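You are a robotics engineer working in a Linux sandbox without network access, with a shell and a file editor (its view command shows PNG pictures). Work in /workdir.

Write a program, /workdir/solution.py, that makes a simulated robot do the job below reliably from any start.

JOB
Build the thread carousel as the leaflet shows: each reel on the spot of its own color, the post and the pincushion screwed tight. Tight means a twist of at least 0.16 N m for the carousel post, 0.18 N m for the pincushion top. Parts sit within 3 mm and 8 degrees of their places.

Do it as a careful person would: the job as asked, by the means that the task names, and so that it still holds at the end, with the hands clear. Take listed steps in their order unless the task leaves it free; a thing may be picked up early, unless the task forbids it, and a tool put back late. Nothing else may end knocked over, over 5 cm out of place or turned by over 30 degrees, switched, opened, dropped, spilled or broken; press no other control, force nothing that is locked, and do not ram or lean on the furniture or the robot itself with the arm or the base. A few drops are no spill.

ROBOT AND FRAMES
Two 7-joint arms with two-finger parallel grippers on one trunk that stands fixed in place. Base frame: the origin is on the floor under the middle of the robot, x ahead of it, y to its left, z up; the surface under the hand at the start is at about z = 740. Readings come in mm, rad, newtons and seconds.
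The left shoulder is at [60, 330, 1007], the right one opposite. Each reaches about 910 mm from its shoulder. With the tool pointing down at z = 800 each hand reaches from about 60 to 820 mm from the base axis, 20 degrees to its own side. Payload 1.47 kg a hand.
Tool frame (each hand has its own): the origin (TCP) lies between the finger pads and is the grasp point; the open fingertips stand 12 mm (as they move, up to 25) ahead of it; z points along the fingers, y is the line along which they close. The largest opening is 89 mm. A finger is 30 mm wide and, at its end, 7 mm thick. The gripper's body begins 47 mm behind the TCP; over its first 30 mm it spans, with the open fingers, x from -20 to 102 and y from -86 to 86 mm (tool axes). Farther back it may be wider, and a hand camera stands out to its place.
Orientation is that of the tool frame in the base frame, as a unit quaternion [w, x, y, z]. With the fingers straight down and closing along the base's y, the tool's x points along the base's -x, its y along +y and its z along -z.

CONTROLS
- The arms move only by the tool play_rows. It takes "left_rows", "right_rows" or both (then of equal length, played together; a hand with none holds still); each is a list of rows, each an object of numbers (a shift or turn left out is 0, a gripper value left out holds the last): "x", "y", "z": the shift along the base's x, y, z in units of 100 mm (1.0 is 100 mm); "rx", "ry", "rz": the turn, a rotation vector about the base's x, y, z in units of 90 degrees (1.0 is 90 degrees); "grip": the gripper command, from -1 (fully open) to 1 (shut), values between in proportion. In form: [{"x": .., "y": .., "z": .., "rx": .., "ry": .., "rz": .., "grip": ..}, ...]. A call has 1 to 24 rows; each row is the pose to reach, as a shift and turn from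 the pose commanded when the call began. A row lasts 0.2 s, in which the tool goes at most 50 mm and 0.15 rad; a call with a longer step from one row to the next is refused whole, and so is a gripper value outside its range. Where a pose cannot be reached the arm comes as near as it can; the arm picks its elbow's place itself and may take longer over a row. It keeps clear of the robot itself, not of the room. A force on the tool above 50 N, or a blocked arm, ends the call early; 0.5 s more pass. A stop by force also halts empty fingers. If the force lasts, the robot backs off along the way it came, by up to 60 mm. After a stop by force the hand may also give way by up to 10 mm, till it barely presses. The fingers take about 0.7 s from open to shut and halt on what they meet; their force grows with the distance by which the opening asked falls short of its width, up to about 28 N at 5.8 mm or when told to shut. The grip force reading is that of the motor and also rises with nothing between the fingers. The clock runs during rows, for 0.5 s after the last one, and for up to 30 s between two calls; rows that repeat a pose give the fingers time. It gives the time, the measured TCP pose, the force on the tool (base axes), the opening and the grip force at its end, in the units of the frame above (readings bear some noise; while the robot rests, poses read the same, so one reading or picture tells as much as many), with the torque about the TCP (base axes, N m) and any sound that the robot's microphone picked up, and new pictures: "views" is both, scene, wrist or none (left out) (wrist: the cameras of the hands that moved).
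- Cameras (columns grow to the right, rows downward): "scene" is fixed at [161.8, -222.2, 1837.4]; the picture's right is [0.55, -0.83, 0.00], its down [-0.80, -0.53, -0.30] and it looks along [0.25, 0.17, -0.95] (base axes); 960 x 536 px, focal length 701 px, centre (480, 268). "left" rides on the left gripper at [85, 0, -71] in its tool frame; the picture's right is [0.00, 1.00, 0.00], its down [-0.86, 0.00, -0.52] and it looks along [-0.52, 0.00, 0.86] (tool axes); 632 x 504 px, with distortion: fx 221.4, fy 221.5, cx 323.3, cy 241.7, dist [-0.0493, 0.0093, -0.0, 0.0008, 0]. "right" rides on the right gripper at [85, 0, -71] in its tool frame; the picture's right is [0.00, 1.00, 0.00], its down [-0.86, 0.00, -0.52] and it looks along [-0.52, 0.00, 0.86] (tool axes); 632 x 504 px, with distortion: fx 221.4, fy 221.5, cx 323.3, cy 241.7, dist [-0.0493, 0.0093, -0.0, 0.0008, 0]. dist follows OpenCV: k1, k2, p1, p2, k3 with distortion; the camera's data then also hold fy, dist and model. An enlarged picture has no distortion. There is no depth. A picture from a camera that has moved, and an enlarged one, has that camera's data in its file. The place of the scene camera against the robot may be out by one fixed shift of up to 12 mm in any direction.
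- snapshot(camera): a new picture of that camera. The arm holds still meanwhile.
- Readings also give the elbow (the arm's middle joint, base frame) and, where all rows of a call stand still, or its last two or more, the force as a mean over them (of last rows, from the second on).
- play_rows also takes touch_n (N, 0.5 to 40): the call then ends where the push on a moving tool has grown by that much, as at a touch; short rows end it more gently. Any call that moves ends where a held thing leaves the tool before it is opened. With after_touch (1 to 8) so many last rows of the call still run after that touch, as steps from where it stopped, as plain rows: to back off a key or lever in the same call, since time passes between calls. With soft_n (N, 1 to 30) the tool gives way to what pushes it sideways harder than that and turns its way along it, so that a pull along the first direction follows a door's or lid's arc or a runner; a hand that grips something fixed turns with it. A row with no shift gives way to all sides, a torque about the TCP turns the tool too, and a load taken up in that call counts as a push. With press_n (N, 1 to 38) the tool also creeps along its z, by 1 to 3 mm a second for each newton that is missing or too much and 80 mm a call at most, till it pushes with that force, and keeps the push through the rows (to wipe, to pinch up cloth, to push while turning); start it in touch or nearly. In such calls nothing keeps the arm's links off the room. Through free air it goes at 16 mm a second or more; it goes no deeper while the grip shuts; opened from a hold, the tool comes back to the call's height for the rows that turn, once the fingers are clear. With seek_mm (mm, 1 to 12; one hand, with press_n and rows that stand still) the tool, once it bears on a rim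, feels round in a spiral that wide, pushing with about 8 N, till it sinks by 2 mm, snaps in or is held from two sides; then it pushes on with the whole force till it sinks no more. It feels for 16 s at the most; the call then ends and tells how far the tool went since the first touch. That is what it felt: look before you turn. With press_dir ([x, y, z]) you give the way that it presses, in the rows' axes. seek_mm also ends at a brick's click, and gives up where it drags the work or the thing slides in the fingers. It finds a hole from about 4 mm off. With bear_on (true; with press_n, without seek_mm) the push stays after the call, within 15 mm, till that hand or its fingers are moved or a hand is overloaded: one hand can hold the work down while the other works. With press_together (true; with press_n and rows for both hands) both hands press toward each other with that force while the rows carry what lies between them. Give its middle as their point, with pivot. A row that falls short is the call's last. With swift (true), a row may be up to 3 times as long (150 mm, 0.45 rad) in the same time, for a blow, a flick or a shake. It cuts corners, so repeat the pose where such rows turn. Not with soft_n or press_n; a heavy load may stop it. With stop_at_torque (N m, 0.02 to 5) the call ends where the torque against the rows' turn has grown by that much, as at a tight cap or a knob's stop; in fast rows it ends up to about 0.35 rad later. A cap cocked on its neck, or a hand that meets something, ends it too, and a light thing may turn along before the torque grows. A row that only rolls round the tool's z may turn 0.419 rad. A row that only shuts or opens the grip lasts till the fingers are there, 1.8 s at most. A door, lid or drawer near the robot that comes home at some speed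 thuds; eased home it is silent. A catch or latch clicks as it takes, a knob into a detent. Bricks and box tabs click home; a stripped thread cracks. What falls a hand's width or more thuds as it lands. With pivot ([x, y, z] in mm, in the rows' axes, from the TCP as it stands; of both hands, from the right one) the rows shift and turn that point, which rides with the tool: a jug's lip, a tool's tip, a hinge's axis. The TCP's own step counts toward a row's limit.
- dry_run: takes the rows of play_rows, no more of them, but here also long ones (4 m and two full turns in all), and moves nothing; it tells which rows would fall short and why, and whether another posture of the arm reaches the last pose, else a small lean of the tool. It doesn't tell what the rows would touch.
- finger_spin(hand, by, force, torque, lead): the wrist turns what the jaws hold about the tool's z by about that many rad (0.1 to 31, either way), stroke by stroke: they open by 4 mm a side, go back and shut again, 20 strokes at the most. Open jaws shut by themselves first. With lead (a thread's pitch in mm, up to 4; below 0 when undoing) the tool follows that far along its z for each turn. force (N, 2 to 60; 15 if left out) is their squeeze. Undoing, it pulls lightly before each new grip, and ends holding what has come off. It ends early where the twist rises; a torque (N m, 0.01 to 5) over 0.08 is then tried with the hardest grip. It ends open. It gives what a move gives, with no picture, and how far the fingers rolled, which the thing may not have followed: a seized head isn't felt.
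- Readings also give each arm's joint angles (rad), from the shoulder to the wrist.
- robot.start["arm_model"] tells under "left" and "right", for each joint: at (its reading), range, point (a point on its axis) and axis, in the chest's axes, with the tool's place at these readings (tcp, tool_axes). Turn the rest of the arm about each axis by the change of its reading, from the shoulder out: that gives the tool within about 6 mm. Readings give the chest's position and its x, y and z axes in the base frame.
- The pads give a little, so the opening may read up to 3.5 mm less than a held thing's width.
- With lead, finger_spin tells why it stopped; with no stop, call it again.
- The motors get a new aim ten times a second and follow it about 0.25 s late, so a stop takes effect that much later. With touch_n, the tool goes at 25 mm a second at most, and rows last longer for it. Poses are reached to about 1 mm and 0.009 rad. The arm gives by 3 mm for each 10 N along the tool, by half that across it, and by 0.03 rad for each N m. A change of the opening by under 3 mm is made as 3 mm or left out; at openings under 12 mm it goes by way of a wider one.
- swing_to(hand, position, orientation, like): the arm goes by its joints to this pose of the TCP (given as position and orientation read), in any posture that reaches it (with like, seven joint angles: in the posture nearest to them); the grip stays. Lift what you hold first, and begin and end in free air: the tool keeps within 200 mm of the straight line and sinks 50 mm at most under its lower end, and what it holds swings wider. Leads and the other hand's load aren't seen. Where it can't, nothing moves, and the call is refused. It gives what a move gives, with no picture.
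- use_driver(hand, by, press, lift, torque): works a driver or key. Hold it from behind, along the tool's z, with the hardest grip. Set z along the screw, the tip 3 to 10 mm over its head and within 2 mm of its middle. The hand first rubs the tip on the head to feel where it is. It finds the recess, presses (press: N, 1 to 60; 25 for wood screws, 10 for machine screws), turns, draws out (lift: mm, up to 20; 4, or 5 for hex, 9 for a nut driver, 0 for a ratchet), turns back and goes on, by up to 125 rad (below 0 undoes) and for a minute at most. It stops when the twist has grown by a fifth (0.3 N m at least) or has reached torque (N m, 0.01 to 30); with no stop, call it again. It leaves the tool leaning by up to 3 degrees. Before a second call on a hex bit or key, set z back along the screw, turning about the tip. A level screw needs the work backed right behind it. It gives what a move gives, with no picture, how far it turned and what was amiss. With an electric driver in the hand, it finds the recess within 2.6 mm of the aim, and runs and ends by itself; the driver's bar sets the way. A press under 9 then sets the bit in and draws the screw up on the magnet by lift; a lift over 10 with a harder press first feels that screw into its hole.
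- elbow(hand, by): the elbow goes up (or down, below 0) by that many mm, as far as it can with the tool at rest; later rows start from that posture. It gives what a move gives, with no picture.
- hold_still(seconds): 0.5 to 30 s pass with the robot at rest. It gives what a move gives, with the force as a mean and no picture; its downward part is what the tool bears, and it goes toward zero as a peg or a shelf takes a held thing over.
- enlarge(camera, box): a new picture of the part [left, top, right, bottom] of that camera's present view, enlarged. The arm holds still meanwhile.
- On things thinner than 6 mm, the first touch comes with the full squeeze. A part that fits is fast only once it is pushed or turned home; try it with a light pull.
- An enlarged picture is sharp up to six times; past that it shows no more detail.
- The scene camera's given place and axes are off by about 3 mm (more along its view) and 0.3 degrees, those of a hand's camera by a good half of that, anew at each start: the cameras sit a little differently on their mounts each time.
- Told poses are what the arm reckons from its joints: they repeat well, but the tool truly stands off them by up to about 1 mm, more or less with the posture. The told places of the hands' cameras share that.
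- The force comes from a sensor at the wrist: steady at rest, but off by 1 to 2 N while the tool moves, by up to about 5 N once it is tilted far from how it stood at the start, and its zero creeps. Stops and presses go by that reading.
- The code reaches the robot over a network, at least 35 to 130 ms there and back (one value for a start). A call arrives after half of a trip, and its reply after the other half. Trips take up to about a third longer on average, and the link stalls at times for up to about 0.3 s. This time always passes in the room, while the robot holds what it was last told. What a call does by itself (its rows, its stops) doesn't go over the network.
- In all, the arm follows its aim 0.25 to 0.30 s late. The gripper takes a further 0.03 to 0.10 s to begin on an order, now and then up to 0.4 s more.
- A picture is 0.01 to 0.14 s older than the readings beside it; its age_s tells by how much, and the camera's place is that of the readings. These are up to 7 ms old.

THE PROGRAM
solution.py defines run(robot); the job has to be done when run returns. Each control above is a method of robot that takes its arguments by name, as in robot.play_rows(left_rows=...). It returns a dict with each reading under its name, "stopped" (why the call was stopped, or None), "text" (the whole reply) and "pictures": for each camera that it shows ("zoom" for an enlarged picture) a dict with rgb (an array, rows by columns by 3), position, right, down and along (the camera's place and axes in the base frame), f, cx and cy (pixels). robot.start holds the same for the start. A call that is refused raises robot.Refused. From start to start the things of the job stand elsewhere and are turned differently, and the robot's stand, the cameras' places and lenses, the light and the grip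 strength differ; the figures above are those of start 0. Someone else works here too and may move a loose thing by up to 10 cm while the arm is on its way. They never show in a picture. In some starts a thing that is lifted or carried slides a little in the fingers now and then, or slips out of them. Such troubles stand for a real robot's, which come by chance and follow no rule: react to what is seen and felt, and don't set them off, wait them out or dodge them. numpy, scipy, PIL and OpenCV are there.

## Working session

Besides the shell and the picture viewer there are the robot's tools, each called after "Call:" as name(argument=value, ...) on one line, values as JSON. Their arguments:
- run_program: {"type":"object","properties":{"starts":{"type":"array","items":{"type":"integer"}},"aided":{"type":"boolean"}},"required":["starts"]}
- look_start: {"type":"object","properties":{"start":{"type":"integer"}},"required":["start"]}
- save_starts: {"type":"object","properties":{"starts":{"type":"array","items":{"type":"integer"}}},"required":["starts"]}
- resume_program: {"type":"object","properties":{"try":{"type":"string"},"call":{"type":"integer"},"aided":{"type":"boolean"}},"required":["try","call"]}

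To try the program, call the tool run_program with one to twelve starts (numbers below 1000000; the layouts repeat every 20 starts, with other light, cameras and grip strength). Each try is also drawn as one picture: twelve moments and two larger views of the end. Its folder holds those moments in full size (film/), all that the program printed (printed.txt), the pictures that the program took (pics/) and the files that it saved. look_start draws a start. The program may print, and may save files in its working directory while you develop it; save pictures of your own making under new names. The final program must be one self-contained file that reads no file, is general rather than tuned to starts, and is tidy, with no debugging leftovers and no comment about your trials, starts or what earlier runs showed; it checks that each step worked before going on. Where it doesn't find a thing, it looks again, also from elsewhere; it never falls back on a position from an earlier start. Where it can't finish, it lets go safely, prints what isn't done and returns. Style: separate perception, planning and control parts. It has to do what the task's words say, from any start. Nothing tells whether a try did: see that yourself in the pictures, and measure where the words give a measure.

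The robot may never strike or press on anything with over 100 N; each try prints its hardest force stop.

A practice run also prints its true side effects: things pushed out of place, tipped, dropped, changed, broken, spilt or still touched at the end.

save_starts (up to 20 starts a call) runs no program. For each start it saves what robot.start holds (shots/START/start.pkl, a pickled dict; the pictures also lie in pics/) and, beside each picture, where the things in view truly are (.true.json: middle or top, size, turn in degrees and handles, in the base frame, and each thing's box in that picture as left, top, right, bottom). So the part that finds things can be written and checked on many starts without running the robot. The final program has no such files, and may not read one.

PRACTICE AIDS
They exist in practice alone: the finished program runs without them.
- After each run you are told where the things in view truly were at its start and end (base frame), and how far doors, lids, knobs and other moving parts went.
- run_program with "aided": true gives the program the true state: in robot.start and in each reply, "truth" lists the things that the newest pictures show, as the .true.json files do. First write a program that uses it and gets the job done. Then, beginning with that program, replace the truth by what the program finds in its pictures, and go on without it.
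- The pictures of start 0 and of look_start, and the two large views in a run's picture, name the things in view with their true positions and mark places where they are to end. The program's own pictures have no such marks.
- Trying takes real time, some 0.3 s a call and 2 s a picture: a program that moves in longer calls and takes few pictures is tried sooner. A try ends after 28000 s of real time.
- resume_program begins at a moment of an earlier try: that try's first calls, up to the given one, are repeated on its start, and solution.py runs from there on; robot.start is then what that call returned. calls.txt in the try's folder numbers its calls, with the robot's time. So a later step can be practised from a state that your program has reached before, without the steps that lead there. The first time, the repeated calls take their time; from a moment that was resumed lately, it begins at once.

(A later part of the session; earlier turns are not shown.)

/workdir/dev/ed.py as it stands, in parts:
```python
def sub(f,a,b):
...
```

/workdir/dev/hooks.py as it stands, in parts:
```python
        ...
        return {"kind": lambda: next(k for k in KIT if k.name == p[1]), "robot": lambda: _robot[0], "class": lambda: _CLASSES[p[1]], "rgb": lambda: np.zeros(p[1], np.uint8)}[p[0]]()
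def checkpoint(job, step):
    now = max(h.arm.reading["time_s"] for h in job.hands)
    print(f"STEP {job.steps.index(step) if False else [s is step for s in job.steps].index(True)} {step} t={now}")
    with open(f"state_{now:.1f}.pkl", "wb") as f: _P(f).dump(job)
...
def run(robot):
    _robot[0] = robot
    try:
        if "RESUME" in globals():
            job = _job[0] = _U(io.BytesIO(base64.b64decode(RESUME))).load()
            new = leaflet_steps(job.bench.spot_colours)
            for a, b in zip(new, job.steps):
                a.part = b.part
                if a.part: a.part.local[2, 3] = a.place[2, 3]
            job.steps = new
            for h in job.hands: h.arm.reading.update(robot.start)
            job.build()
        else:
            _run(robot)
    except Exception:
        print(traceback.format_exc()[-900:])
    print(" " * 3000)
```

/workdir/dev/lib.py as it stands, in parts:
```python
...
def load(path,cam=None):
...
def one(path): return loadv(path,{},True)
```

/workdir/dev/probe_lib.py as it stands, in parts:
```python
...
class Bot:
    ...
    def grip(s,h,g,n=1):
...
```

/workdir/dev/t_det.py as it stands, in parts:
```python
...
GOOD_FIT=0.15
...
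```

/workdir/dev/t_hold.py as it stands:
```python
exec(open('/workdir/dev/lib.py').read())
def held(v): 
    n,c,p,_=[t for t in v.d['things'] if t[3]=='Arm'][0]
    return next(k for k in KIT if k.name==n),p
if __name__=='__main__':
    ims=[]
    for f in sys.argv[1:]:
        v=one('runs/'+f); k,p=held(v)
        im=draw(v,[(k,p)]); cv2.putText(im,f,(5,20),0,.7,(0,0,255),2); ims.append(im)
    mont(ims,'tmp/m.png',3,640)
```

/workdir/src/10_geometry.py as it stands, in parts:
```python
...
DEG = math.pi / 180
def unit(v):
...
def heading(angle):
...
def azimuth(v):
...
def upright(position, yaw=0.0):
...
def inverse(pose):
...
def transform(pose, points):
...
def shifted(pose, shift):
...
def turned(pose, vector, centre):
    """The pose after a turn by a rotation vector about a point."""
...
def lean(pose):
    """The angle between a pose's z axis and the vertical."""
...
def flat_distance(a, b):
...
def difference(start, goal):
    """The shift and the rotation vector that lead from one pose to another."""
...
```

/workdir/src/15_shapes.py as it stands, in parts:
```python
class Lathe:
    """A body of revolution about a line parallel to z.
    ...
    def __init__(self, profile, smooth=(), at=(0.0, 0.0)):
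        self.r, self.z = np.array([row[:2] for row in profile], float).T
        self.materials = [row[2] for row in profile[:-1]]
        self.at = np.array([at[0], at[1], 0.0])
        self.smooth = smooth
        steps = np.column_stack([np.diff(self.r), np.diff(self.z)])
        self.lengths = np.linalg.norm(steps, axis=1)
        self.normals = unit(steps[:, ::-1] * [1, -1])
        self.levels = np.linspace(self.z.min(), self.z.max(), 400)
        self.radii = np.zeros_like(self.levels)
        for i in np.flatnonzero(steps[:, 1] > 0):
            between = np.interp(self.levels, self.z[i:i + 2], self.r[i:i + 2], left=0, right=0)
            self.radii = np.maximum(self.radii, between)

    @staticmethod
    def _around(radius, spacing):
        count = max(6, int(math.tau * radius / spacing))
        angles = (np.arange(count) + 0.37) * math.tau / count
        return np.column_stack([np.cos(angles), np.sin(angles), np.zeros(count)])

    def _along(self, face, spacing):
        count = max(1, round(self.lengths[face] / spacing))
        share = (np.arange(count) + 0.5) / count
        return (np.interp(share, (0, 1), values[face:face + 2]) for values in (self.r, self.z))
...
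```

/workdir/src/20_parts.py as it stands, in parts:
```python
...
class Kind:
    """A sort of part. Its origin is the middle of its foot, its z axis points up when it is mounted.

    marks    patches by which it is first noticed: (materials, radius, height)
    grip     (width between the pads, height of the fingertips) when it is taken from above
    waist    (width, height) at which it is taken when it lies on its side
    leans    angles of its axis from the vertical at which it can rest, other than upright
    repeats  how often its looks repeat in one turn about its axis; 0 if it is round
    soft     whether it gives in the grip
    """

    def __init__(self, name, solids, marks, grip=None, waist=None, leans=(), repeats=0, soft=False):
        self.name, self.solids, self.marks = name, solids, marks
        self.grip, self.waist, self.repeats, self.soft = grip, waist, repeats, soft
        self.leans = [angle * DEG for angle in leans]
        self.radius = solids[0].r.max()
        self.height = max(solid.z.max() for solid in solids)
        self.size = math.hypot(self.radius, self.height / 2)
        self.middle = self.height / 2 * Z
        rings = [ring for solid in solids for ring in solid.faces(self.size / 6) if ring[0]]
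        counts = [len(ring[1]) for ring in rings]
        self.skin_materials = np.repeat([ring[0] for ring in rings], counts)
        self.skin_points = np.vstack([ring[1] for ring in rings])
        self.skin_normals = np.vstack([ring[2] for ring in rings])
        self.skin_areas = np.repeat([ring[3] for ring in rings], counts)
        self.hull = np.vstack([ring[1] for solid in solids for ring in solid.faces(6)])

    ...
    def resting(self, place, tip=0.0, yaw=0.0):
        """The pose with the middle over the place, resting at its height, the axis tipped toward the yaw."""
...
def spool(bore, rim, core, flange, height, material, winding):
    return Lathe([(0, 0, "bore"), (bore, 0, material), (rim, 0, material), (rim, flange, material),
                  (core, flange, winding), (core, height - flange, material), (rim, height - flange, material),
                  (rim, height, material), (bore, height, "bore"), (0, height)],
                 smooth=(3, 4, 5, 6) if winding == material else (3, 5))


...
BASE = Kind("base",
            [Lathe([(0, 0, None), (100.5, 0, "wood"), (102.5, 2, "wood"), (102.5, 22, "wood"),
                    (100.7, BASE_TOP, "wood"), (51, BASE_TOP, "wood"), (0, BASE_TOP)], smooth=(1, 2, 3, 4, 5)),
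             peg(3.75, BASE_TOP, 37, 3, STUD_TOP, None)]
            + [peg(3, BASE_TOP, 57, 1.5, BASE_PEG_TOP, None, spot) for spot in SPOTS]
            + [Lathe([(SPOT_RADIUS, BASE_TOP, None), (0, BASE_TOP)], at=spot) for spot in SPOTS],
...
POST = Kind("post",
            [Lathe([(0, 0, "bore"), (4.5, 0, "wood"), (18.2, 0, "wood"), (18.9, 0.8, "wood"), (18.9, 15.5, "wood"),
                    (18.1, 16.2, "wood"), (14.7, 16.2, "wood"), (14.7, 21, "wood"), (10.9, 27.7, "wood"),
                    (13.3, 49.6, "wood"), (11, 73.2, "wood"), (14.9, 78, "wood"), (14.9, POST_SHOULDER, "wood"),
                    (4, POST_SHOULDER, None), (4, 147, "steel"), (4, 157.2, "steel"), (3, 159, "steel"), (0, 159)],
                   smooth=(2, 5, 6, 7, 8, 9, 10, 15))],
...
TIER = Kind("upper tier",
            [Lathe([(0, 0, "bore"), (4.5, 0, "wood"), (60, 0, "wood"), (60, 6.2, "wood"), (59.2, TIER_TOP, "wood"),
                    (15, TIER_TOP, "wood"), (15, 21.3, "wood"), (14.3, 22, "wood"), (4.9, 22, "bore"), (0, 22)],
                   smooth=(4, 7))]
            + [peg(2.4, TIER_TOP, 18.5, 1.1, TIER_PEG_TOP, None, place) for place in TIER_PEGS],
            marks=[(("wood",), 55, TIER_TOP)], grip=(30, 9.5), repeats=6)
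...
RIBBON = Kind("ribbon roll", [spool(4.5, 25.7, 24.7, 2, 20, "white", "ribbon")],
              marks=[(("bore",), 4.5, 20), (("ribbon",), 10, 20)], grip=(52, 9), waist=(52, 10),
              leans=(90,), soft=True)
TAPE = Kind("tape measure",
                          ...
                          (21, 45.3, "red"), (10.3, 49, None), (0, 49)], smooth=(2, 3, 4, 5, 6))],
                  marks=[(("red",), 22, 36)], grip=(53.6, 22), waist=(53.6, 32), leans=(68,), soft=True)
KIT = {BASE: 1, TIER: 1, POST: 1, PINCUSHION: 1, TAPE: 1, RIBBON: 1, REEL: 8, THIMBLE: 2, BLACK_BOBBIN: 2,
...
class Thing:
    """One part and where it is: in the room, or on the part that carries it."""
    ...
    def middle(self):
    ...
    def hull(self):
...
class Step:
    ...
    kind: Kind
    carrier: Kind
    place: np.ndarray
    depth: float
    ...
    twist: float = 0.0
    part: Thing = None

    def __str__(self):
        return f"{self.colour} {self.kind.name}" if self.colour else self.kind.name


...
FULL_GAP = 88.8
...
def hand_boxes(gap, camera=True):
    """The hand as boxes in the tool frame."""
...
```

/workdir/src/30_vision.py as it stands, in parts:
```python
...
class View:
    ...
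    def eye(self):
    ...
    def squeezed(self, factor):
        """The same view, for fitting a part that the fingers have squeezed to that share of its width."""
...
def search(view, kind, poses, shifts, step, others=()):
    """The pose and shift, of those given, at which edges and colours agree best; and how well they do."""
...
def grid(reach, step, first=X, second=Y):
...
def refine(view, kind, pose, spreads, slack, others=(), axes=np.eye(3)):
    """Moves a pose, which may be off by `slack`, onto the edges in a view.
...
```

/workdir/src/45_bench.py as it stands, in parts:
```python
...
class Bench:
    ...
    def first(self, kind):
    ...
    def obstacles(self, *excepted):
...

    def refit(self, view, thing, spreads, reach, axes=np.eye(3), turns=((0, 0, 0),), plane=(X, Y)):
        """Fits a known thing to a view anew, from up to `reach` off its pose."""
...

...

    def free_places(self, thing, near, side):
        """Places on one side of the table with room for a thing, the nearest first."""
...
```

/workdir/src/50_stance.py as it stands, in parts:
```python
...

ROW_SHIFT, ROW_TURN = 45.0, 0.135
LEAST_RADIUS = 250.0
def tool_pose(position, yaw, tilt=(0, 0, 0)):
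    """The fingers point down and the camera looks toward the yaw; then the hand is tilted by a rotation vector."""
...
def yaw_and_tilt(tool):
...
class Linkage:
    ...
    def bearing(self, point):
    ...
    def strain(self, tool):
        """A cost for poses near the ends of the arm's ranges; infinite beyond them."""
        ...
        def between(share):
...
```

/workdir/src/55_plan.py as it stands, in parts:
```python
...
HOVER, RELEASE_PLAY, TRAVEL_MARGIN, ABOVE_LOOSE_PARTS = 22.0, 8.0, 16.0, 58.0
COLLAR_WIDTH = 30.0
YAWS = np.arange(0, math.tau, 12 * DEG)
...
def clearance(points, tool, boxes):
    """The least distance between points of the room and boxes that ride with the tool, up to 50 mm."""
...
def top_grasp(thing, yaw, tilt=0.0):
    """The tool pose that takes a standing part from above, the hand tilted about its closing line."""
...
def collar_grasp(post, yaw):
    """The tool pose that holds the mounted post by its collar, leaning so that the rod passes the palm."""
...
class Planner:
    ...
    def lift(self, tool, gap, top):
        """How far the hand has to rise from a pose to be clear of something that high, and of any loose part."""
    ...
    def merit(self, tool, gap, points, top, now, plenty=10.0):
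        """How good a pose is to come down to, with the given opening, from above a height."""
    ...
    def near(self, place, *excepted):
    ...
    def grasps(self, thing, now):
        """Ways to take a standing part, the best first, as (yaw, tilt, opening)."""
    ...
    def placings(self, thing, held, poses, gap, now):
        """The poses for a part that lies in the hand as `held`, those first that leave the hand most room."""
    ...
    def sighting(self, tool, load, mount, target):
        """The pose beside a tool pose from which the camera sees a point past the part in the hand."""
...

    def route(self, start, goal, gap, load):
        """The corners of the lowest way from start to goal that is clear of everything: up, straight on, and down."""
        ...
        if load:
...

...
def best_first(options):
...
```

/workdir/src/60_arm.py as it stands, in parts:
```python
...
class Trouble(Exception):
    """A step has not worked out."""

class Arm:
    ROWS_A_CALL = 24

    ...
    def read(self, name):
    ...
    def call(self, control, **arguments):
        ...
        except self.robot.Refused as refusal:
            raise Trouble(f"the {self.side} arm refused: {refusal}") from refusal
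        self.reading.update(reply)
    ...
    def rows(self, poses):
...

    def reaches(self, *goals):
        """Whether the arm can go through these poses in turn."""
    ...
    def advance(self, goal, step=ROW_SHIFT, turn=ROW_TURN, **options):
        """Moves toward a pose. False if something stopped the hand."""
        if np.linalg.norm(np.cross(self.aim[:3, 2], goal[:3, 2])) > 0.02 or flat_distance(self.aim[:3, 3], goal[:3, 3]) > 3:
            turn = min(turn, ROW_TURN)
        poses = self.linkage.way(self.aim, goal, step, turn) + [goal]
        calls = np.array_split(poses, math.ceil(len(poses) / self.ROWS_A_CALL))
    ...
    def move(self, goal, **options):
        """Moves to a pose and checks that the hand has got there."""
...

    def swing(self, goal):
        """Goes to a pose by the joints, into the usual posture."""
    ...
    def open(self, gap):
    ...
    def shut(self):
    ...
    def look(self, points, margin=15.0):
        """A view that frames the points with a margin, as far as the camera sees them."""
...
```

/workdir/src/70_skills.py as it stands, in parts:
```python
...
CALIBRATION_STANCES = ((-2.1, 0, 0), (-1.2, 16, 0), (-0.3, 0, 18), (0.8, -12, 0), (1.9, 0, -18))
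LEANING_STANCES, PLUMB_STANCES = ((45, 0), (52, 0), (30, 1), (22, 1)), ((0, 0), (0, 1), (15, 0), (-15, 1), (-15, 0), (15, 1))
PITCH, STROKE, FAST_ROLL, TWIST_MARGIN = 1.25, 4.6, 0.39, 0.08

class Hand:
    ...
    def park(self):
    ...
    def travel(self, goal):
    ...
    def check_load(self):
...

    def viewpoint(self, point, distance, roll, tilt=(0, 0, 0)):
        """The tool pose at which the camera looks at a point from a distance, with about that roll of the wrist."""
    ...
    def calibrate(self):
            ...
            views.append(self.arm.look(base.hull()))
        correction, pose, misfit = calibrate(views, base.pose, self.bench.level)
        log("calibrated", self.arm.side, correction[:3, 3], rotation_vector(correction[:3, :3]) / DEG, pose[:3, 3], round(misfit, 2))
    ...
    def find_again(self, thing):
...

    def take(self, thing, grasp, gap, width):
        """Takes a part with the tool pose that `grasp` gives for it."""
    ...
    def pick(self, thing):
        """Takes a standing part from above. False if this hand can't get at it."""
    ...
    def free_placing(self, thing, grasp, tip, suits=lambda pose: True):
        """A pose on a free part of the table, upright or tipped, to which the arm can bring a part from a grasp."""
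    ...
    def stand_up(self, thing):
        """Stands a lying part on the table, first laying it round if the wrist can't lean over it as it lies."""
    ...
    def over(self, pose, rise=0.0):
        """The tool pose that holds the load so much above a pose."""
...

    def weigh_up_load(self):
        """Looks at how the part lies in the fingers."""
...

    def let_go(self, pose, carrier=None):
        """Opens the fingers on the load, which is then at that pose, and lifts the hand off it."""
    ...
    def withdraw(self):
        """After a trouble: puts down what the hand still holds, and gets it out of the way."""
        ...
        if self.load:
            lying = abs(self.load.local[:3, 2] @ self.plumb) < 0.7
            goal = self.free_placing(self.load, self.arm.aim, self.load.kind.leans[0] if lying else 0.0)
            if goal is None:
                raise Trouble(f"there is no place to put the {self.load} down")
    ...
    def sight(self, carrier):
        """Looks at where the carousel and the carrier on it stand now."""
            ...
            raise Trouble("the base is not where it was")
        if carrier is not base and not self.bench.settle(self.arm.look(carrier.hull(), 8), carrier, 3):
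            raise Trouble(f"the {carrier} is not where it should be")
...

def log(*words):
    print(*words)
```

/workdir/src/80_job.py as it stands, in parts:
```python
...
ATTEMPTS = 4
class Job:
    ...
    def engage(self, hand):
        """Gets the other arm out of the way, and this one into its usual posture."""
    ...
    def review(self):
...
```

View /workdir/tmp/m.png

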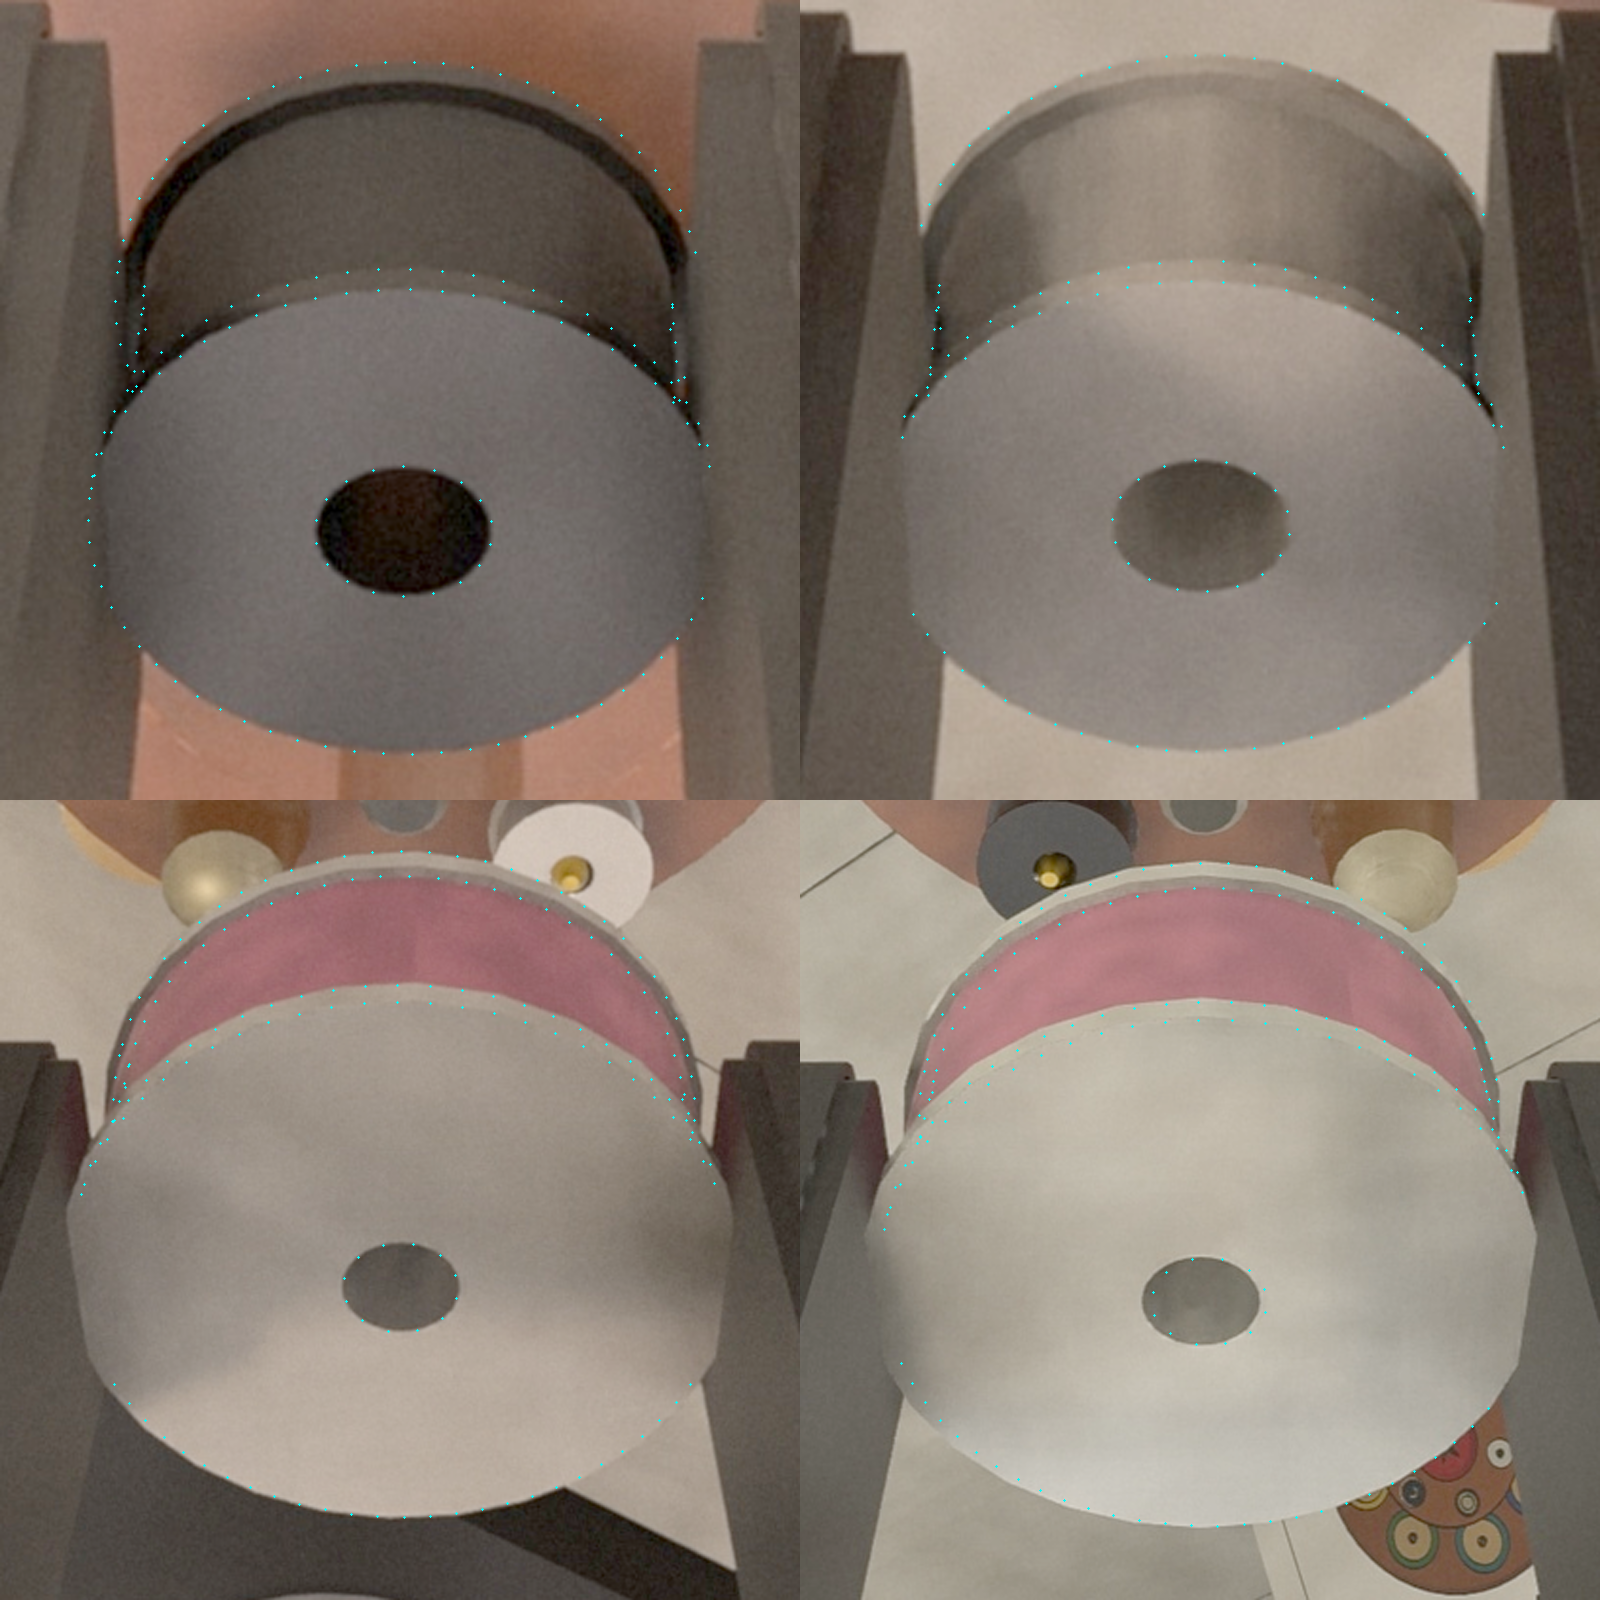

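```bash
cd /workdir && cat > dev/t_tmp.py <<'E'
exec(open('/workdir/dev/t_hold.py').read().split("if __name__")[0])
B=Bench()
def loose(view,load):
    axes=view.tool[:3,:3]; across=unit(np.cross(axes[:,1],load.middle-view.eye))
    return max((B.refit(view,load,(3,1,3,.02,.15,.05),6,axes,[t*axes[:,1]],(across,axes[:,1])) for t in np.arange(-4,5)*4*DEG),key=lambda f:f.edges)
for f in ('019_start0/v201','019_start0/v229','019_start3/v131','019_start5/v133','019_start4/v175','015_start1/v001','019_start0/v242','019_start3/v141','019_start4/v185','019_start5/v143'):
    v=one('runs/'+f); k,p=held(v); t=Thing(k,p)
    print(f,k.name,v.gap,[round(B.refit(v.squeezed(s),t,(2,2,.05,.002,.002,.05),3).edges,2) for s in (1,.99,.98,.97,.96,.95,.94,.93)])
for sm in ((3,4,5,6),(3,5),(5,),(),(5,6)):
  print(sm); rows=[]
  for f in ('0/v099','0/v124','0/v149','0/v176','3/v076','4/v081','4/v106','4/v076','5/v078','5/v083','5/v088','3/v111','3/v116','4/v111','6/v127'):
    v=one('runs/019_start'+f); k,p=held(v); k.solids[0].smooth=sm; t=Thing(k,p); ax=v.tool[:3,:3]
    fi=B.refit(v,t,(2,2,.05,.002,.002,.05),3); t.pose=fi.pose; l=loose(v,t)
    rows.append((fi.edges,l.edges,((transform(l.pose,k.middle)-t.middle)@ax)[0],(difference(fi.pose,l.pose)[1]@ax)[1]/DEG))
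  print(np.array(rows).T)
E
python dev/t_tmp.py
```

```text
019_start0/v201 ribbon roll 47.6 [np.float32(0.5), np.float32(0.57), np.float32(0.61), np.float32(0.6), np.float32(0.75), np.float32(0.73), np.float32(0.68), np.float32(0.6)]
019_start0/v229 ribbon roll 47.2 [np.float32(0.53), np.float32(0.53), np.float32(0.59), np.float32(0.7), np.float32(0.78), np.float32(0.79), np.float32(0.64), np.float32(0.58)]
019_start3/v131 ribbon roll 48.8 [np.float32(0.55), np.float32(0.63), np.float32(0.66), np.float32(0.85), np.float32(0.81), np.float32(0.62), np.float32(0.55), np.float32(0.51)]
019_start5/v133 ribbon roll 48.8 [np.float32(0.54), np.float32(0.62), np.float32(0.63), np.float32(0.84), np.float32(0.83), np.float32(0.61), np.float32(0.5), np.float32(0.47)]
019_start4/v175 ribbon roll 50.1 [np.float32(0.58), np.float32(0.61), np.float32(0.75), np.float32(0.84), np.float32(0.8), np.float32(0.66), np.float32(0.59), np.float32(0.53)]
015_start1/v001 ribbon roll 49.5 [np.float32(0.53), np.float32(0.47), np.float32(0.58), np.float32(0.61), np.float32(0.64), np.float32(0.73), np.float32(0.64), np.float32(0.54)]
019_start0/v242 pincushion 52.8 [np.float32(0.68), np.float32(0.7), np.float32(0.7), np.float32(0.66), np.float32(0.6), np.float32(0.52), np.float32(0.5), np.float32(0.47)]
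019_start3/v141 pincushion 53.2 [np.float32(0.84), np.float32(0.74), np.float32(0.68), np.float32(0.55), np.float32(0.53), np.float32(0.5), np.float32(0.48), np.float32(0.48)]
019_start4/v185 pincushion 52.8 [np.float32(0.74), np.float32(0.61), np.float32(0.49), np.float32(0.46), np.float32(0.49), np.float32(0.49), np.float32(0.45), np.float32(0.42)]
019_start5/v143 pincushion 52.8 [np.float32(0.8), np.float32(0.68), np.float32(0.66), np.float32(0.55), np.float32(0.49), np.float32(0.46), np.float32(0.45), np.float32(0.43)]
(3, 4, 5, 6)
[[ 0.73  0.55  0.77  0.79  0.73  0.72  0.69  0.7   0.85  0.74  0.8   0.79  0.83  0.84  0.77]
 [ 0.82  0.83  0.77  0.78  0.84  0.77  0.83  0.79  0.88  0.76  0.81  0.79  0.83  0.82  0.78]
 [-2.46 -1.29 -0.2  -0.01 -2.36  0.87  1.11 -1.83  0.35 -0.16  0.14  0.17 -0.04  0.39 -0.29]
 [-2.14 -1.76 -0.08 -0.   -1.76 -0.08 -0.2  -1.75  0.08 -0.01  0.04  0.05 -0.1  -0.05  0.07]]
(3, 5)
[[ 0.77  0.82  0.8   0.82  0.77  0.74  0.72  0.75  0.88  0.78  0.83  0.78  0.83  0.85  0.81]
 [ 0.78  0.82  0.81  0.82  0.77  0.81  0.86  0.75  0.9   0.79  0.84  0.78  0.83  0.85  0.81]
 [ 0.19  0.11 -0.22 -0.03 -0.19  0.87  1.12  0.31  0.29 -0.14  0.09  0.14 -0.04  0.37 -0.26]
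 [-0.03  0.07 -0.1  -0.    0.   -0.09 -0.02  0.01  0.05 -0.01 -0.01  0.02 -0.1  -0.07  0.08]]
(5,)
[[  0.8    0.84   0.81   0.74   0.8    0.74   0.72   0.77   0.9    0.69   0.84   0.81   0.8    0.84   0.78]
 [  0.81   0.84   0.82   0.75   0.8    0.79   0.84   0.77   0.9    0.71   0.85   0.81   0.8    0.84   0.79]
 [  0.15   0.06  -0.24  -0.06  -0.24   0.83   1.08   0.26   0.23  -0.17   0.03   0.05  -0.07   0.34   4.08]
 [ -0.06   0.04  -0.11  -0.04  -0.05  -0.12  -0.22  -0.02   0.02  -0.02  -0.06  -0.08   0.17  -0.1  -16.71]]
()
[[  0.8    0.84   0.81   0.74   0.8    0.74   0.72   0.77   0.9    0.69   0.84   0.81   0.8    0.84   0.78]
 [  0.81   0.84   0.82   0.75   0.8    0.79   0.84   0.77   0.9    0.71   0.85   0.81   0.8    0.84   0.79]
 [  0.15   0.06  -0.24  -0.06  -0.24   0.83   1.08   0.26   0.23  -0.17   0.03   0.05  -0.07   0.34   4.08]
 [ -0.06   0.04  -0.11  -0.04  -0.05  -0.12  -0.22  -0.02   0.02  -0.02  -0.06  -0.08   0.17  -0.1  -16.71]]
(5, 6)
[[  0.8    0.84   0.81   0.74   0.8    0.74   0.72   0.77   0.9    0.69   0.84   0.81   0.8    0.84   0.78]
 [  0.81   0.84   0.82   0.75   0.8    0.79   0.84   0.77   0.9    0.71   0.85   0.81   0.8    0.84   0.79]
 [  0.15   0.06  -0.24  -0.06  -0.24   0.83   1.08   0.26   0.23  -0.17   0.03   0.05  -0.07   0.34   4.08]
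 [ -0.06   0.04  -0.11  -0.04  -0.05  -0.12  -0.22  -0.02   0.02  -0.02  -0.06  -0.08   0.17  -0.1  -16.71]]
```

```bash
cd /workdir && cp -r src tmp/src_019 && cat > tmp/e.py <<'E'
exec(open('/workdir/dev/ed.py').read())
# shapes / parts
sub('15_shapes.py','''        self.r, self.z = np.array([row[:2] for row in profile], float).T
''','''        self.profile = profile
        self.r, self.z = np.array([row[:2] for row in profile], float).T
''')
sub('15_shapes.py','''    @staticmethod
    def _around''','''    def moved(self, shift):
        return Lathe([(radius, height + shift[2], *rest) for radius, height, *rest in self.profile], self.smooth, self.at + shift)

    @staticmethod
    def _around''')
sub('20_parts.py','    soft     whether it gives in the grip\n','    squeeze  the share of its width that it keeps in the grip\n')
sub('20_parts.py','repeats=0, soft=False):','repeats=0, squeeze=1.0):')
sub('20_parts.py','self.repeats, self.soft = grip, waist, repeats, soft','self.repeats, self.squeeze = grip, waist, repeats, squeeze')
sub('20_parts.py','''(0, height)],
                 smooth=(3, 4, 5, 6) if winding == material else (3, 5))''','''(0, height)], smooth=(3, 5))''')
sub('20_parts.py','leans=(90,), soft=True)','leans=(90,), squeeze=0.96)')
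sub('20_parts.py','leans=(68,), soft=True)','leans=(68,))')
sub('20_parts.py','''    part: Thing = None
''','''    part: Thing = None
    done: bool = False
''')
between('45_bench.py','    def refit(','    def free_places','''    def refit(self, view, thing, spreads, reach, turns=((0, 0, 0),), plane=(X, Y), axes=np.eye(3)):
        """Fits a known thing to a view anew, from up to `reach` off its pose. The tier is fitted with what is on it."""
        kind, step = thing.kind, max(0.5, reach / 8)
        riders = [other for other in self.things if other.carrier is thing and kind is TIER]
        if riders:
            kind = Kind(kind.name, kind.solids + [rider.kind.solids[0].moved(rider.local[:3, 3]) for rider in riders], [])
        others = self.others(thing, *riders)
        poses = [turned(thing.pose, np.array(vector, float), thing.middle) for vector in turns]
        pose, _ = search(view, kind, poses, grid(reach, step, *plane), step, others)
        return refine(view, kind, pose, spreads, 1.5 * step, others, axes)

    def settle(self, view, thing, reach, swing=0.0):
        """Fits a thing that rests on the table or on its carrier anew. False if it isn't there."""
        before = thing.local
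        tip = 0.0 if thing.standing else thing.kind.leans[0]
        yaw = azimuth(thing.pose[:3, 2] if tip else thing.pose[:3, 0])
        if not thing.carrier:
            thing.pose = thing.kind.resting(thing.middle * [1, 1, 0] + self.level * Z, tip, yaw)
        turn = 0.35 * reach / thing.kind.size
        count = max(2, round(swing / turn)) if tip or thing.kind.repeats else 0
        fit = self.refit(view, thing, (3, 3, 0.05 if thing.carrier else 0.3, 0.001, 0.001, 0.1), reach,
                         np.outer(np.arange(-count, count + 1) * turn, Z))
        log("  settle", thing, view.name, fit.pose[:3, 3], difference(thing.pose, fit.pose)[0], round(difference(thing.pose, fit.pose)[1][2] / DEG, 1), f"{fit.edges:.2f} {fit.colours:.2f}")
        if fit.quality < GOOD_FIT:
            thing.local = before
            return False
        thing.pose = fit.pose
        if thing.carrier:
            yaw = azimuth(thing.local[:3, 0] if thing.kind.repeats else before[:3, 0])
            thing.local = upright([*thing.local[:2, 3], before[2, 3]], yaw)
        return True

    def fit_gripped(self, view, load):
        """Fits a part in the fingers that is about as high and as tilted as it is thought to be."""
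        return self.refit(view, load, (2, 2, 0.3, 0.002, 0.002, 0.05), 3)

    def fit_slid(self, view, load):
        """Fits a part that may have slid along the pads and turned about the line between them."""
        axes = view.tool[:3, :3]
        plane = (unit(np.cross(axes[:, 1], load.middle - view.eye)), axes[:, 1])
        fits = [self.refit(view, load, (3, 1, 3, 0.02, 0.15, 0.05), 7, [tilt * axes[:, 1]], plane, axes)
                for tilt in np.arange(-4, 5) * 4 * DEG]
        return max(fits, key=lambda fit: fit.edges - 0.25 * np.linalg.norm(difference(load.pose, fit.pose)[1]))

''')
# planner viewpoints
sub('55_plan.py','''    def route(self''','''    def viewpoint(self, point, distance, roll, mount, tilt=(0, 0, 0)):
        """A free pose in which the camera looks at a point from a distance, the wrist's roll as near as can be to that given."""
        points, options = self.bench.obstacles(), []
        for other in np.arange(-2.6, 2.61, 0.2):
            yaw = self.linkage.bearing(point) + self.linkage.sign * (other + math.pi)
            camera = tool_pose(point, yaw, tilt) @ mount
            tool = tool_pose(2 * point - camera[:3, 3] - distance * camera[:3, 2], yaw, tilt)
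            if clearance(points, tool, hand_boxes(FULL_GAP)) > TRAVEL_MARGIN:
                options.append((-abs(other - roll) - 0.15 * self.linkage.strain(tool), tool))
        return next(iter(best_first(options)), None)

    def route(self''')
sub('60_arm.py','''class Arm:
''','''class Refusal(Trouble):
    """The robot has not taken an order."""


class Arm:
''')
sub('60_arm.py','raise Trouble(f"the {self.side} arm refused','raise Refusal(f"the {self.side} arm refused')
sub('60_arm.py','''        if np.linalg.norm(np.cross(self.aim[:3, 2], goal[:3, 2])) > 0.02 or flat_distance(self.aim[:3, 3], goal[:3, 3]) > 3:
            turn = min(turn, ROW_TURN)
''','')
sub('60_arm.py','''    def swing(self''','''    def roll(self, goal):
        """Moves to a pose that differs mainly by a roll of the wrist; briskly if the robot takes it for a pure one."""
        try:
            self.move(goal, turn=FAST_ROLL)
        except Refusal:
            self.move(goal)

    def swing(self''')
sub('50_stance.py','ROW_SHIFT, ROW_TURN = 45.0, 0.135','ROW_SHIFT, ROW_TURN, FAST_ROLL = 45.0, 0.135, 0.39')
sub('70_skills.py','PITCH, STROKE, FAST_ROLL, TWIST_MARGIN = 1.25, 4.6, 0.39, 0.08','PITCH, STROKE, TWIST_MARGIN = 1.25, 4.6, 0.08')
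between('70_skills.py','    def viewpoint(','        correction, pose, misfit','''    def look_from(self, thing, distance, roll, tilt=(0, 0, 0)):
        """A view of a thing from a distance, or None if the hand can't get there."""
        tool = self.planner.viewpoint(thing.middle, distance, roll, self.arm.mount, tilt)
        if tool is None or not self.arm.reaches(shifted(tool, 40 * Z), tool):
            return None
        self.travel(tool)
        return self.arm.look(thing.hull())

    def calibrate(self):
        base = self.bench.first(BASE)
        views = [self.look_from(base, 255, roll, np.array([about_x, about_y, 0]) * DEG)
                 for roll, about_x, about_y in CALIBRATION_STANCES]
        views = [view for view in views if view]
        if len(views) < 3:
            raise Trouble(f"the {self.arm.side} camera can't get round the base")
''')
between('70_skills.py','    def take(','    def reaches(','''    def close_on(self, thing, grasp, gap, width):
        """Comes down on a part, to the tool pose that `grasp` gives for it after a last look, and shuts the fingers."""
        rise = self.planner.lift(grasp(), gap, thing.top)
        self.arm.open(gap)
        self.travel(shifted(grasp(), rise * Z))
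        self.find_again(thing)
        if np.linalg.norm(difference(self.arm.aim, shifted(grasp(), rise * Z))[0]) > 4:
            self.arm.move(shifted(grasp(), rise * Z))
        if not self.arm.advance(grasp(), touch_n=6):
            raise Trouble(f"the fingers met something on their way to the {thing}")
        self.arm.shut()
        log("  grip", self.arm.gap, self.arm.read("ft_force"), self.arm.read("joint angles"))
        if not width * thing.kind.squeeze - 5 < self.arm.gap < width + 3:
            raise Trouble(f"the fingers have missed the {thing}")

    def take(self, thing, grasp, gap, width):
        self.close_on(thing, grasp, gap, width)
        local = inverse(self.arm.pose) @ thing.pose
        thing.carrier, thing.local = self.arm, shifted(local, -transform(local, thing.kind.middle)[1] * Y)
        self.load, self.held_width = thing, self.arm.gap
        self.weigh_up_load(leeway=3.0)

''')
between('70_skills.py','    def weigh_up_load(','    def let_go(','''    def weigh_up_load(self, leeway=0.5):
        """Looks at how the part lies in the fingers. It has slid if it is farther than the leeway from where it was."""
        load = self.load
        view = self.arm.look(load.hull(), 12).squeezed(load.kind.squeeze)
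        fit = self.bench.fit_gripped(view, load)
        moved = np.linalg.norm(transform(fit.pose, load.kind.middle) - load.middle)
        axes = self.arm.pose[:3, :3]
        log("  held", view.name, (transform(fit.pose, load.kind.middle) - load.middle) @ axes, f"{fit.edges:.2f} {fit.colours:.2f}")
        if moved > leeway or fit.edges < 0.7:
            slid = self.bench.fit_slid(view, load)
            log("   SLID" if slid.edges > fit.edges + (0.15 if moved < leeway else -0.03) else "   loose", (transform(slid.pose, load.kind.middle) - load.middle) @ axes, difference(load.pose, slid.pose)[1] @ axes / DEG, f"{slid.edges:.2f}")
            if slid.edges > fit.edges + (0.15 if moved < leeway else -0.03):
                fit = slid
        load.pose = fit.pose

''')
sub('70_skills.py','''            lying = abs(self.load.local[:3, 2] @ self.plumb) < 0.7
            goal = self.free_placing(self.load, self.arm.aim, self.load.kind.leans[0] if lying else 0.0)
''','''            lying = lean(self.load.pose) > 45 * DEG
            goal = self.free_placing(self.load, self.arm.aim, self.load.kind.leans[0] if lying else 0.0)
''')
between('70_skills.py','        if carrier is not base and not','\n\ndef log(','''        if carrier is not base and not self.bench.settle(self.arm.look(carrier.hull(), 8), carrier, 3, 12 * DEG):
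            raise Trouble(f"the {carrier} is not where it should be")

    def lower(self, level, feel, **options):
        """Lowers the load straight down to a level. False if it sticks, even after feeling round where that is asked."""
        for _ in range(6):
            height = self.load.pose[2, 3]
            if height < level + 0.7 or self.arm.advance(shifted(self.arm.aim, (level - height) * Z), **options):
                return True
            self.check_load()
            log("   lower", round(level, 1), self.load.pose[:3, 3], self.arm.read("ft_force"))
            if self.load.pose[2, 3] > max(height - 0.7, level + 1.5):
                if feel:
                    self.arm.play([self.arm.aim] * 2, press_n=8, seek_mm=2, press_dir=[0, 0, -1])
                    log("   SEEK", self.load.pose[:3, 3], self.arm.read("ft_force"), self.arm.reading["time_s"], self.arm.stopped)
                if self.load.pose[2, 3] > height - 1.5:
                    return False
            elif self.load.pose[2, 3] <= level + 1.5:
                return True
        return False

    def line_up(self, step):
        """Brings the part in the hand near its peg or rod and looks at both. Returns the pose in which it is to sit."""
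        load, carrier = self.load, self.bench.first(step.carrier)
        turns = np.arange(load.kind.repeats) * math.tau / load.kind.repeats if load.kind.repeats else YAWS
        poses = [carrier.pose @ step.place @ upright((0, 0, 0), turn) for turn in turns]
        pose = next((pose for pose in self.planner.placings(load, load.local, poses, self.arm.gap, self.arm.aim)[:8]
                     if self.reaches(self.over(pose, step.depth - 14))), None)
        if pose is None:
            raise Trouble(f"the {self.arm.side} hand can't get the {load} to its place")
        local, peg_top = inverse(carrier.pose) @ pose, pose[:3, 3] + step.depth * Z
        self.travel(self.planner.sighting(self.over(pose, step.depth + 20), load, self.arm.mount, peg_top))
        self.sight(carrier)
        self.weigh_up_load()
        return carrier.pose @ local

    def insert(self, step, seat):
        """Lowers the part in the hand onto its peg or rod. Returns how far above its seat it has stopped."""
        load, level = self.load, seat[2, 3]
        self.arm.move(self.over(seat, step.depth + 12))
        self.arm.advance(self.over(seat, step.depth + 3), touch_n=5)
        log("  above", load.pose[:3, 3] - seat[:3, 3])
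        if self.lower(level + step.depth - 4, False, step=2, touch_n=4):
            if step.twist:
                self.arm.advance(shifted(self.arm.aim, (level - load.pose[2, 3]) * Z), step=2, touch_n=4)
            else:
                self.lower(level - 0.3, step.carrier is POST, touch_n=6)
        log("  in", load.pose[:3, 3] - seat[:3, 3], self.arm.read("ft_force"), self.arm.gap, bool(self.arm.stopped))
        self.check_load()
        return load.pose[2, 3] - level

    def mount(self, step):
        """Puts the part in the hand in its place; one that is to be screwed on is left on the start of its thread."""
        carrier, part = self.bench.first(step.carrier), self.load
        for offset in (0, 0, 2, -2):
            seat = self.line_up(step)
            short = self.insert(step, shifted(seat, offset * heading(yaw_and_tilt(self.over(seat))[0])))
            if short < min(step.depth - 5, 10):
                break
            log("  STUCK", short)
            self.arm.move(shifted(self.arm.aim, (step.depth + 20 - short) * Z))
        else:
            raise Trouble(f"the {part} sticks {short:.0f} mm above its seat")
        step.part = part
        if step.twist:
            self.arm.open(self.arm.gap + RELEASE_PLAY)
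            self.load, part.carrier, part.local = None, carrier, shifted(step.place, short * Z)
        else:
            self.let_go(carrier.pose @ step.place, carrier)
            self.check_seat(step)

    def check_seat(self, step):
        part = step.part
        if not (self.bench.settle(self.arm.look(part.hull(), 10), part, 4)
                and flat_distance(part.local[:3, 3], step.place[:3, 3]) < 2):
            log("NOT SEATED?")

    def square(self, step):
        """Turns the tier on its rod till its pegs stand where the leaflet has them."""
        tier = step.part
        for _ in range(3):
            self.look_from(tier, 210, self.linkage.roll(self.arm.aim))
            self.sight(tier)
            log("  skew", step.skew / DEG)
            if abs(step.skew) < 1.0 * DEG:
                return
            yaw, tilt, gap = next(iter(self.planner.grasps(tier, self.arm.aim)), (0, 0, 0))
            if not gap:
                break
            self.close_on(tier, lambda: top_grasp(tier, yaw, tilt), gap, TIER.grip[0])
            before = self.arm.pose
            self.arm.move(turned(self.arm.aim, -step.skew * Z, tier.middle), turn=0.03)
            self.load = tier
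            self.let_go(turned(tier.pose, difference(before, self.arm.pose)[1] * Z, tier.middle), tier.carrier)
        raise Trouble("the upper tier can't be turned into line")

    def twist(self, axis):
        """The torque, in N m, with which the hand turns something clockwise about an upright axis."""
        lever = (self.arm.pose[:3, 3] - axis) / 1000
        return self.arm.read("torque")[2] + np.cross(lever, self.arm.read("ft_force"))[2]

    def rolled(self, thing, roll):
        """The grasp from above on a standing part with that roll of the wrist, counted clockwise."""
        return top_grasp(thing, self.linkage.bearing(thing.middle) + math.pi - roll)

    def run_down(self, step, strokes):
        """Turns a part down its thread, stroke by stroke. True if it has met its seat; the fingers then stay shut."""
        part = step.part
        width, play = part.kind.grip[0], RELEASE_PLAY if part.kind is POST else 18
        for _ in range(strokes):
            if np.linalg.norm(difference(self.arm.aim, self.rolled(part, 0))[0]) > 20:
                self.close_on(part, partial(self.rolled, part, -STROKE / 2), width + 22, width)
            else:
                self.arm.roll(self.rolled(part, -STROKE / 2))
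                self.arm.shut()
            part.local = shifted(part.local, -min(PITCH * STROKE / math.tau, (part.local - step.place)[2, 3]) * Z)
            if part.kind is POST:
                self.arm.roll(self.rolled(part, STROKE / 2))
            elif not self.arm.advance(self.rolled(part, STROKE / 2), stop_at_torque=0.12):
                log("  stroke stop", self.arm.read("position"), self.arm.read("torque"), self.arm.read("joint angles")[6])
                return True
            log("  stroke", self.arm.read("position"), self.arm.gap, self.arm.read("ft_force"), self.arm.read("torque"))
            self.arm.open(self.arm.gap + play)
        return False

    def tighten(self, step, most, idle=0.0):
        """Turns the part in the fingers on, by so much at most. True once it holds against the twist asked and a margin."""
        axis, start, twists, angle = step.part.middle, self.arm.aim, [0.0], 0.0
        while angle < most and min(twists[-2:]) < step.twist + TWIST_MARGIN:
            angle += 0.05 if twists[-1] < step.twist + TWIST_MARGIN else 0.02
            self.arm.play([turned(start, -angle * Z, axis)] * 2)
            twists.append(self.twist(axis) - idle)
        log("  twists", np.array(twists), "idle", round(idle, 2))
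        return min(twists[-2:]) >= step.twist + TWIST_MARGIN

    def tighten_collar(self, step):
        """Tightens the post by its collar, since its thin rod slips in the fingers. True if it is tight."""
        post, gap = step.part, COLLAR_WIDTH + 16
        self.arm.open(gap)
        self.arm.move(shifted(self.arm.aim, 70 * Z))
        post.local = step.place
        points = self.planner.near(post.middle, post)
        yaws = best_first((min(self.planner.merit(collar_grasp(post, yaw - turn), gap, points, post.top, self.arm.aim) for turn in (0, 1))
                           - 2 * abs(self.linkage.roll(collar_grasp(post, yaw - 0.5))), yaw) for yaw in YAWS)
        yaw = next((yaw for yaw in yaws if self.reaches(collar_grasp(post, yaw), collar_grasp(post, yaw - 1))), None)
        if yaw is None:
            raise Trouble("the hand can't get at the post's collar")
        rise = self.planner.lift(collar_grasp(post, yaw), gap, post.top)
        self.travel(shifted(collar_grasp(post, yaw), rise * Z))
        self.arm.move(collar_grasp(post, yaw))
        self.bench.settle(self.arm.look(post.hull(), 8), post, 3)
        idle = self.twist(post.middle)
        self.arm.shut()
        tight = self.tighten(step, 1.0, idle)
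        self.arm.open(gap)
        self.arm.move(shifted(self.arm.aim, rise * Z))
        return tight

    def screw(self, step):
        """Screws a part that stands on its thread tight."""
        for strokes in (7, 4, 4):
            seated = self.run_down(step, strokes)
            if step.kind is POST:
                tight = self.tighten_collar(step)
            else:
                tight = seated and self.tighten(step, 0.5)
                self.arm.open(step.kind.grip[0] + 18)
            if tight:
                step.part.local = step.place
                if step.kind is not POST:
                    self.arm.move(shifted(self.arm.aim, 60 * Z))
                return self.check_seat(step)
        raise Trouble(f"the {step} doesn't get tight")
''')
sub('20_parts.py','''    done: bool = False
''','''    done: bool = False

    @property
    def skew(self):
        """How far the mounted part is turned from its place."""
        return azimuth((inverse(self.place) @ self.part.local)[:3, 0])
''')
between('80_job.py','    def do(','def checkpoint','''    def handiest(self, thing):
        return sorted(self.hands, key=lambda hand: -hand.sign * thing.middle[1])

    def fetch(self, step):
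        """Takes the part for a step from the table, and returns the hand that holds it."""
        part = next((thing for thing in self.bench.things
                     if thing.kind is step.kind and thing.colour == step.colour and not thing.carrier), None)
        if not part:
            raise Trouble(f"no {step} is to be seen")
        hands = self.handiest(part)
        if not part.standing and not any(self.engage(hand).stand_up(part) for hand in hands):
            raise Trouble(f"neither hand can stand the {part} up")
        hand = next((hand for hand in hands if self.engage(hand).pick(part)), None)
        if not hand:
            raise Trouble(f"neither hand can get at the {part}")
        return hand

    def at_work(self):
        """The hand that is over the table, or else the one that is nearer to the carousel."""
        return self.engage(min(self.handiest(self.bench.first(BASE)), key=lambda hand: hand.parked))

    def do(self, step):
        if step.kind is RIBBON:
            self.at_work().square(next(step for step in self.steps if step.kind is TIER))
        if not step.part:
            self.fetch(step).mount(step)
        if step.twist:
            self.at_work().screw(step)
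        step.done = True

    def build(self):
        for step in self.steps:
            for attempt in range(ATTEMPTS):
                if step.done:
                    break
                checkpoint(self, step)
                try:
                    self.do(step)
                except Trouble as trouble:
                    print(f"TROUBLE {step}: {trouble}")
                    for hand in self.hands:
                        hand.withdraw()
                    self.review()
            if not step.done:
                break
        else:
            hand, step = self.at_work(), next(step for step in self.steps if step.kind is TIER)
            hand.look_from(step.part, 230, 1.5)
            hand.sight(step.part)
            log("FINAL skew", step.skew / DEG)
        for hand in self.hands:
            hand.park()
        print("NOT DONE", [str(step) for step in self.steps if not step.done])


''')
sub('/workdir/dev/hooks.py','a.part = b.part','a.part = b.part; a.done = getattr(b, "done", False) or (bool(b.part) and "done" not in b.__dict__)')
E
python tmp/e.py && dev/build.sh && grep -n "plumb\|\.soft" src/*.py; cat dev/t_det.py
```

```text
1857 solution.py
exec(open('/workdir/dev/lib.py').read())
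GOOD_FIT=0.15
K={'quilting thread reel':[REEL],'upper tier':[TIER],'brass thimble':[THIMBLE],'wound bobbin':[BLACK_BOBBIN,WHITE_BOBBIN],'ribbon roll':[RIBBON]}
for i in map(int,sys.argv[1:]):
    vs=survey8(f'runs/008_start{i}'); t0=time.time()
    L=Leaflet.find(vs,740); print(i,'leaflet',L.pose[:3,3],round(math.asin(L.pose[2,2])/DEG,1),round(azimuth(-L.pose[:3,2])/DEG,1),L.box[0,1,0].round(),round(time.time()-t0,1))
    known=[L]; tr=truth(i); line=''
    for kind,n in KIT.items():
        t0=time.time()
        ps=find_parts(vs,kind,n+1,740,known,kind.leans if kind is POST else [0.]); known+=ps[:n]
        T=[c for nm,c in tr if kind in K.get(nm,[])]
        err=[min(flat_distance(p.middle,c) for c in T) for p in ps[:n]] if T else []
        line+=f'{kind.name[:7]} {ps[:n][-1].quality if ps else 0:.2f}/{ps[n].quality if len(ps)>n else 0:.2f}'+(f' e{max(err):.0f}' if err else '')+(f' @{ps[n].middle[:2].round()}' if len(ps)>n and ps[n].quality>.4 else '')+(' MISSING' if len(ps)<n else '')+f' {time.time()-t0:.0f}s|'
    print(line)
    reels=[t for t in known[1:] if t.kind is REEL]
    cols=[thread_colour(vs,r,[o for o in known if o is not r]) for r in reels]
    if None in cols: print('no colour')
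    else:
        nm=name_colours(cols,COLOURS); line2=max(round(float(colour_misfit(c,n)),1) for n,c in zip(nm,cols))
    print(line2,''.join(c[0] for c in spot_colours(vs,known[1])),known[1].pose[:3,3])
    mont([draw(v,[(t.kind,t.pose) for t in known[1:]],[L]) for v in vs],f'tmp/det{i}.png',4,480)
```

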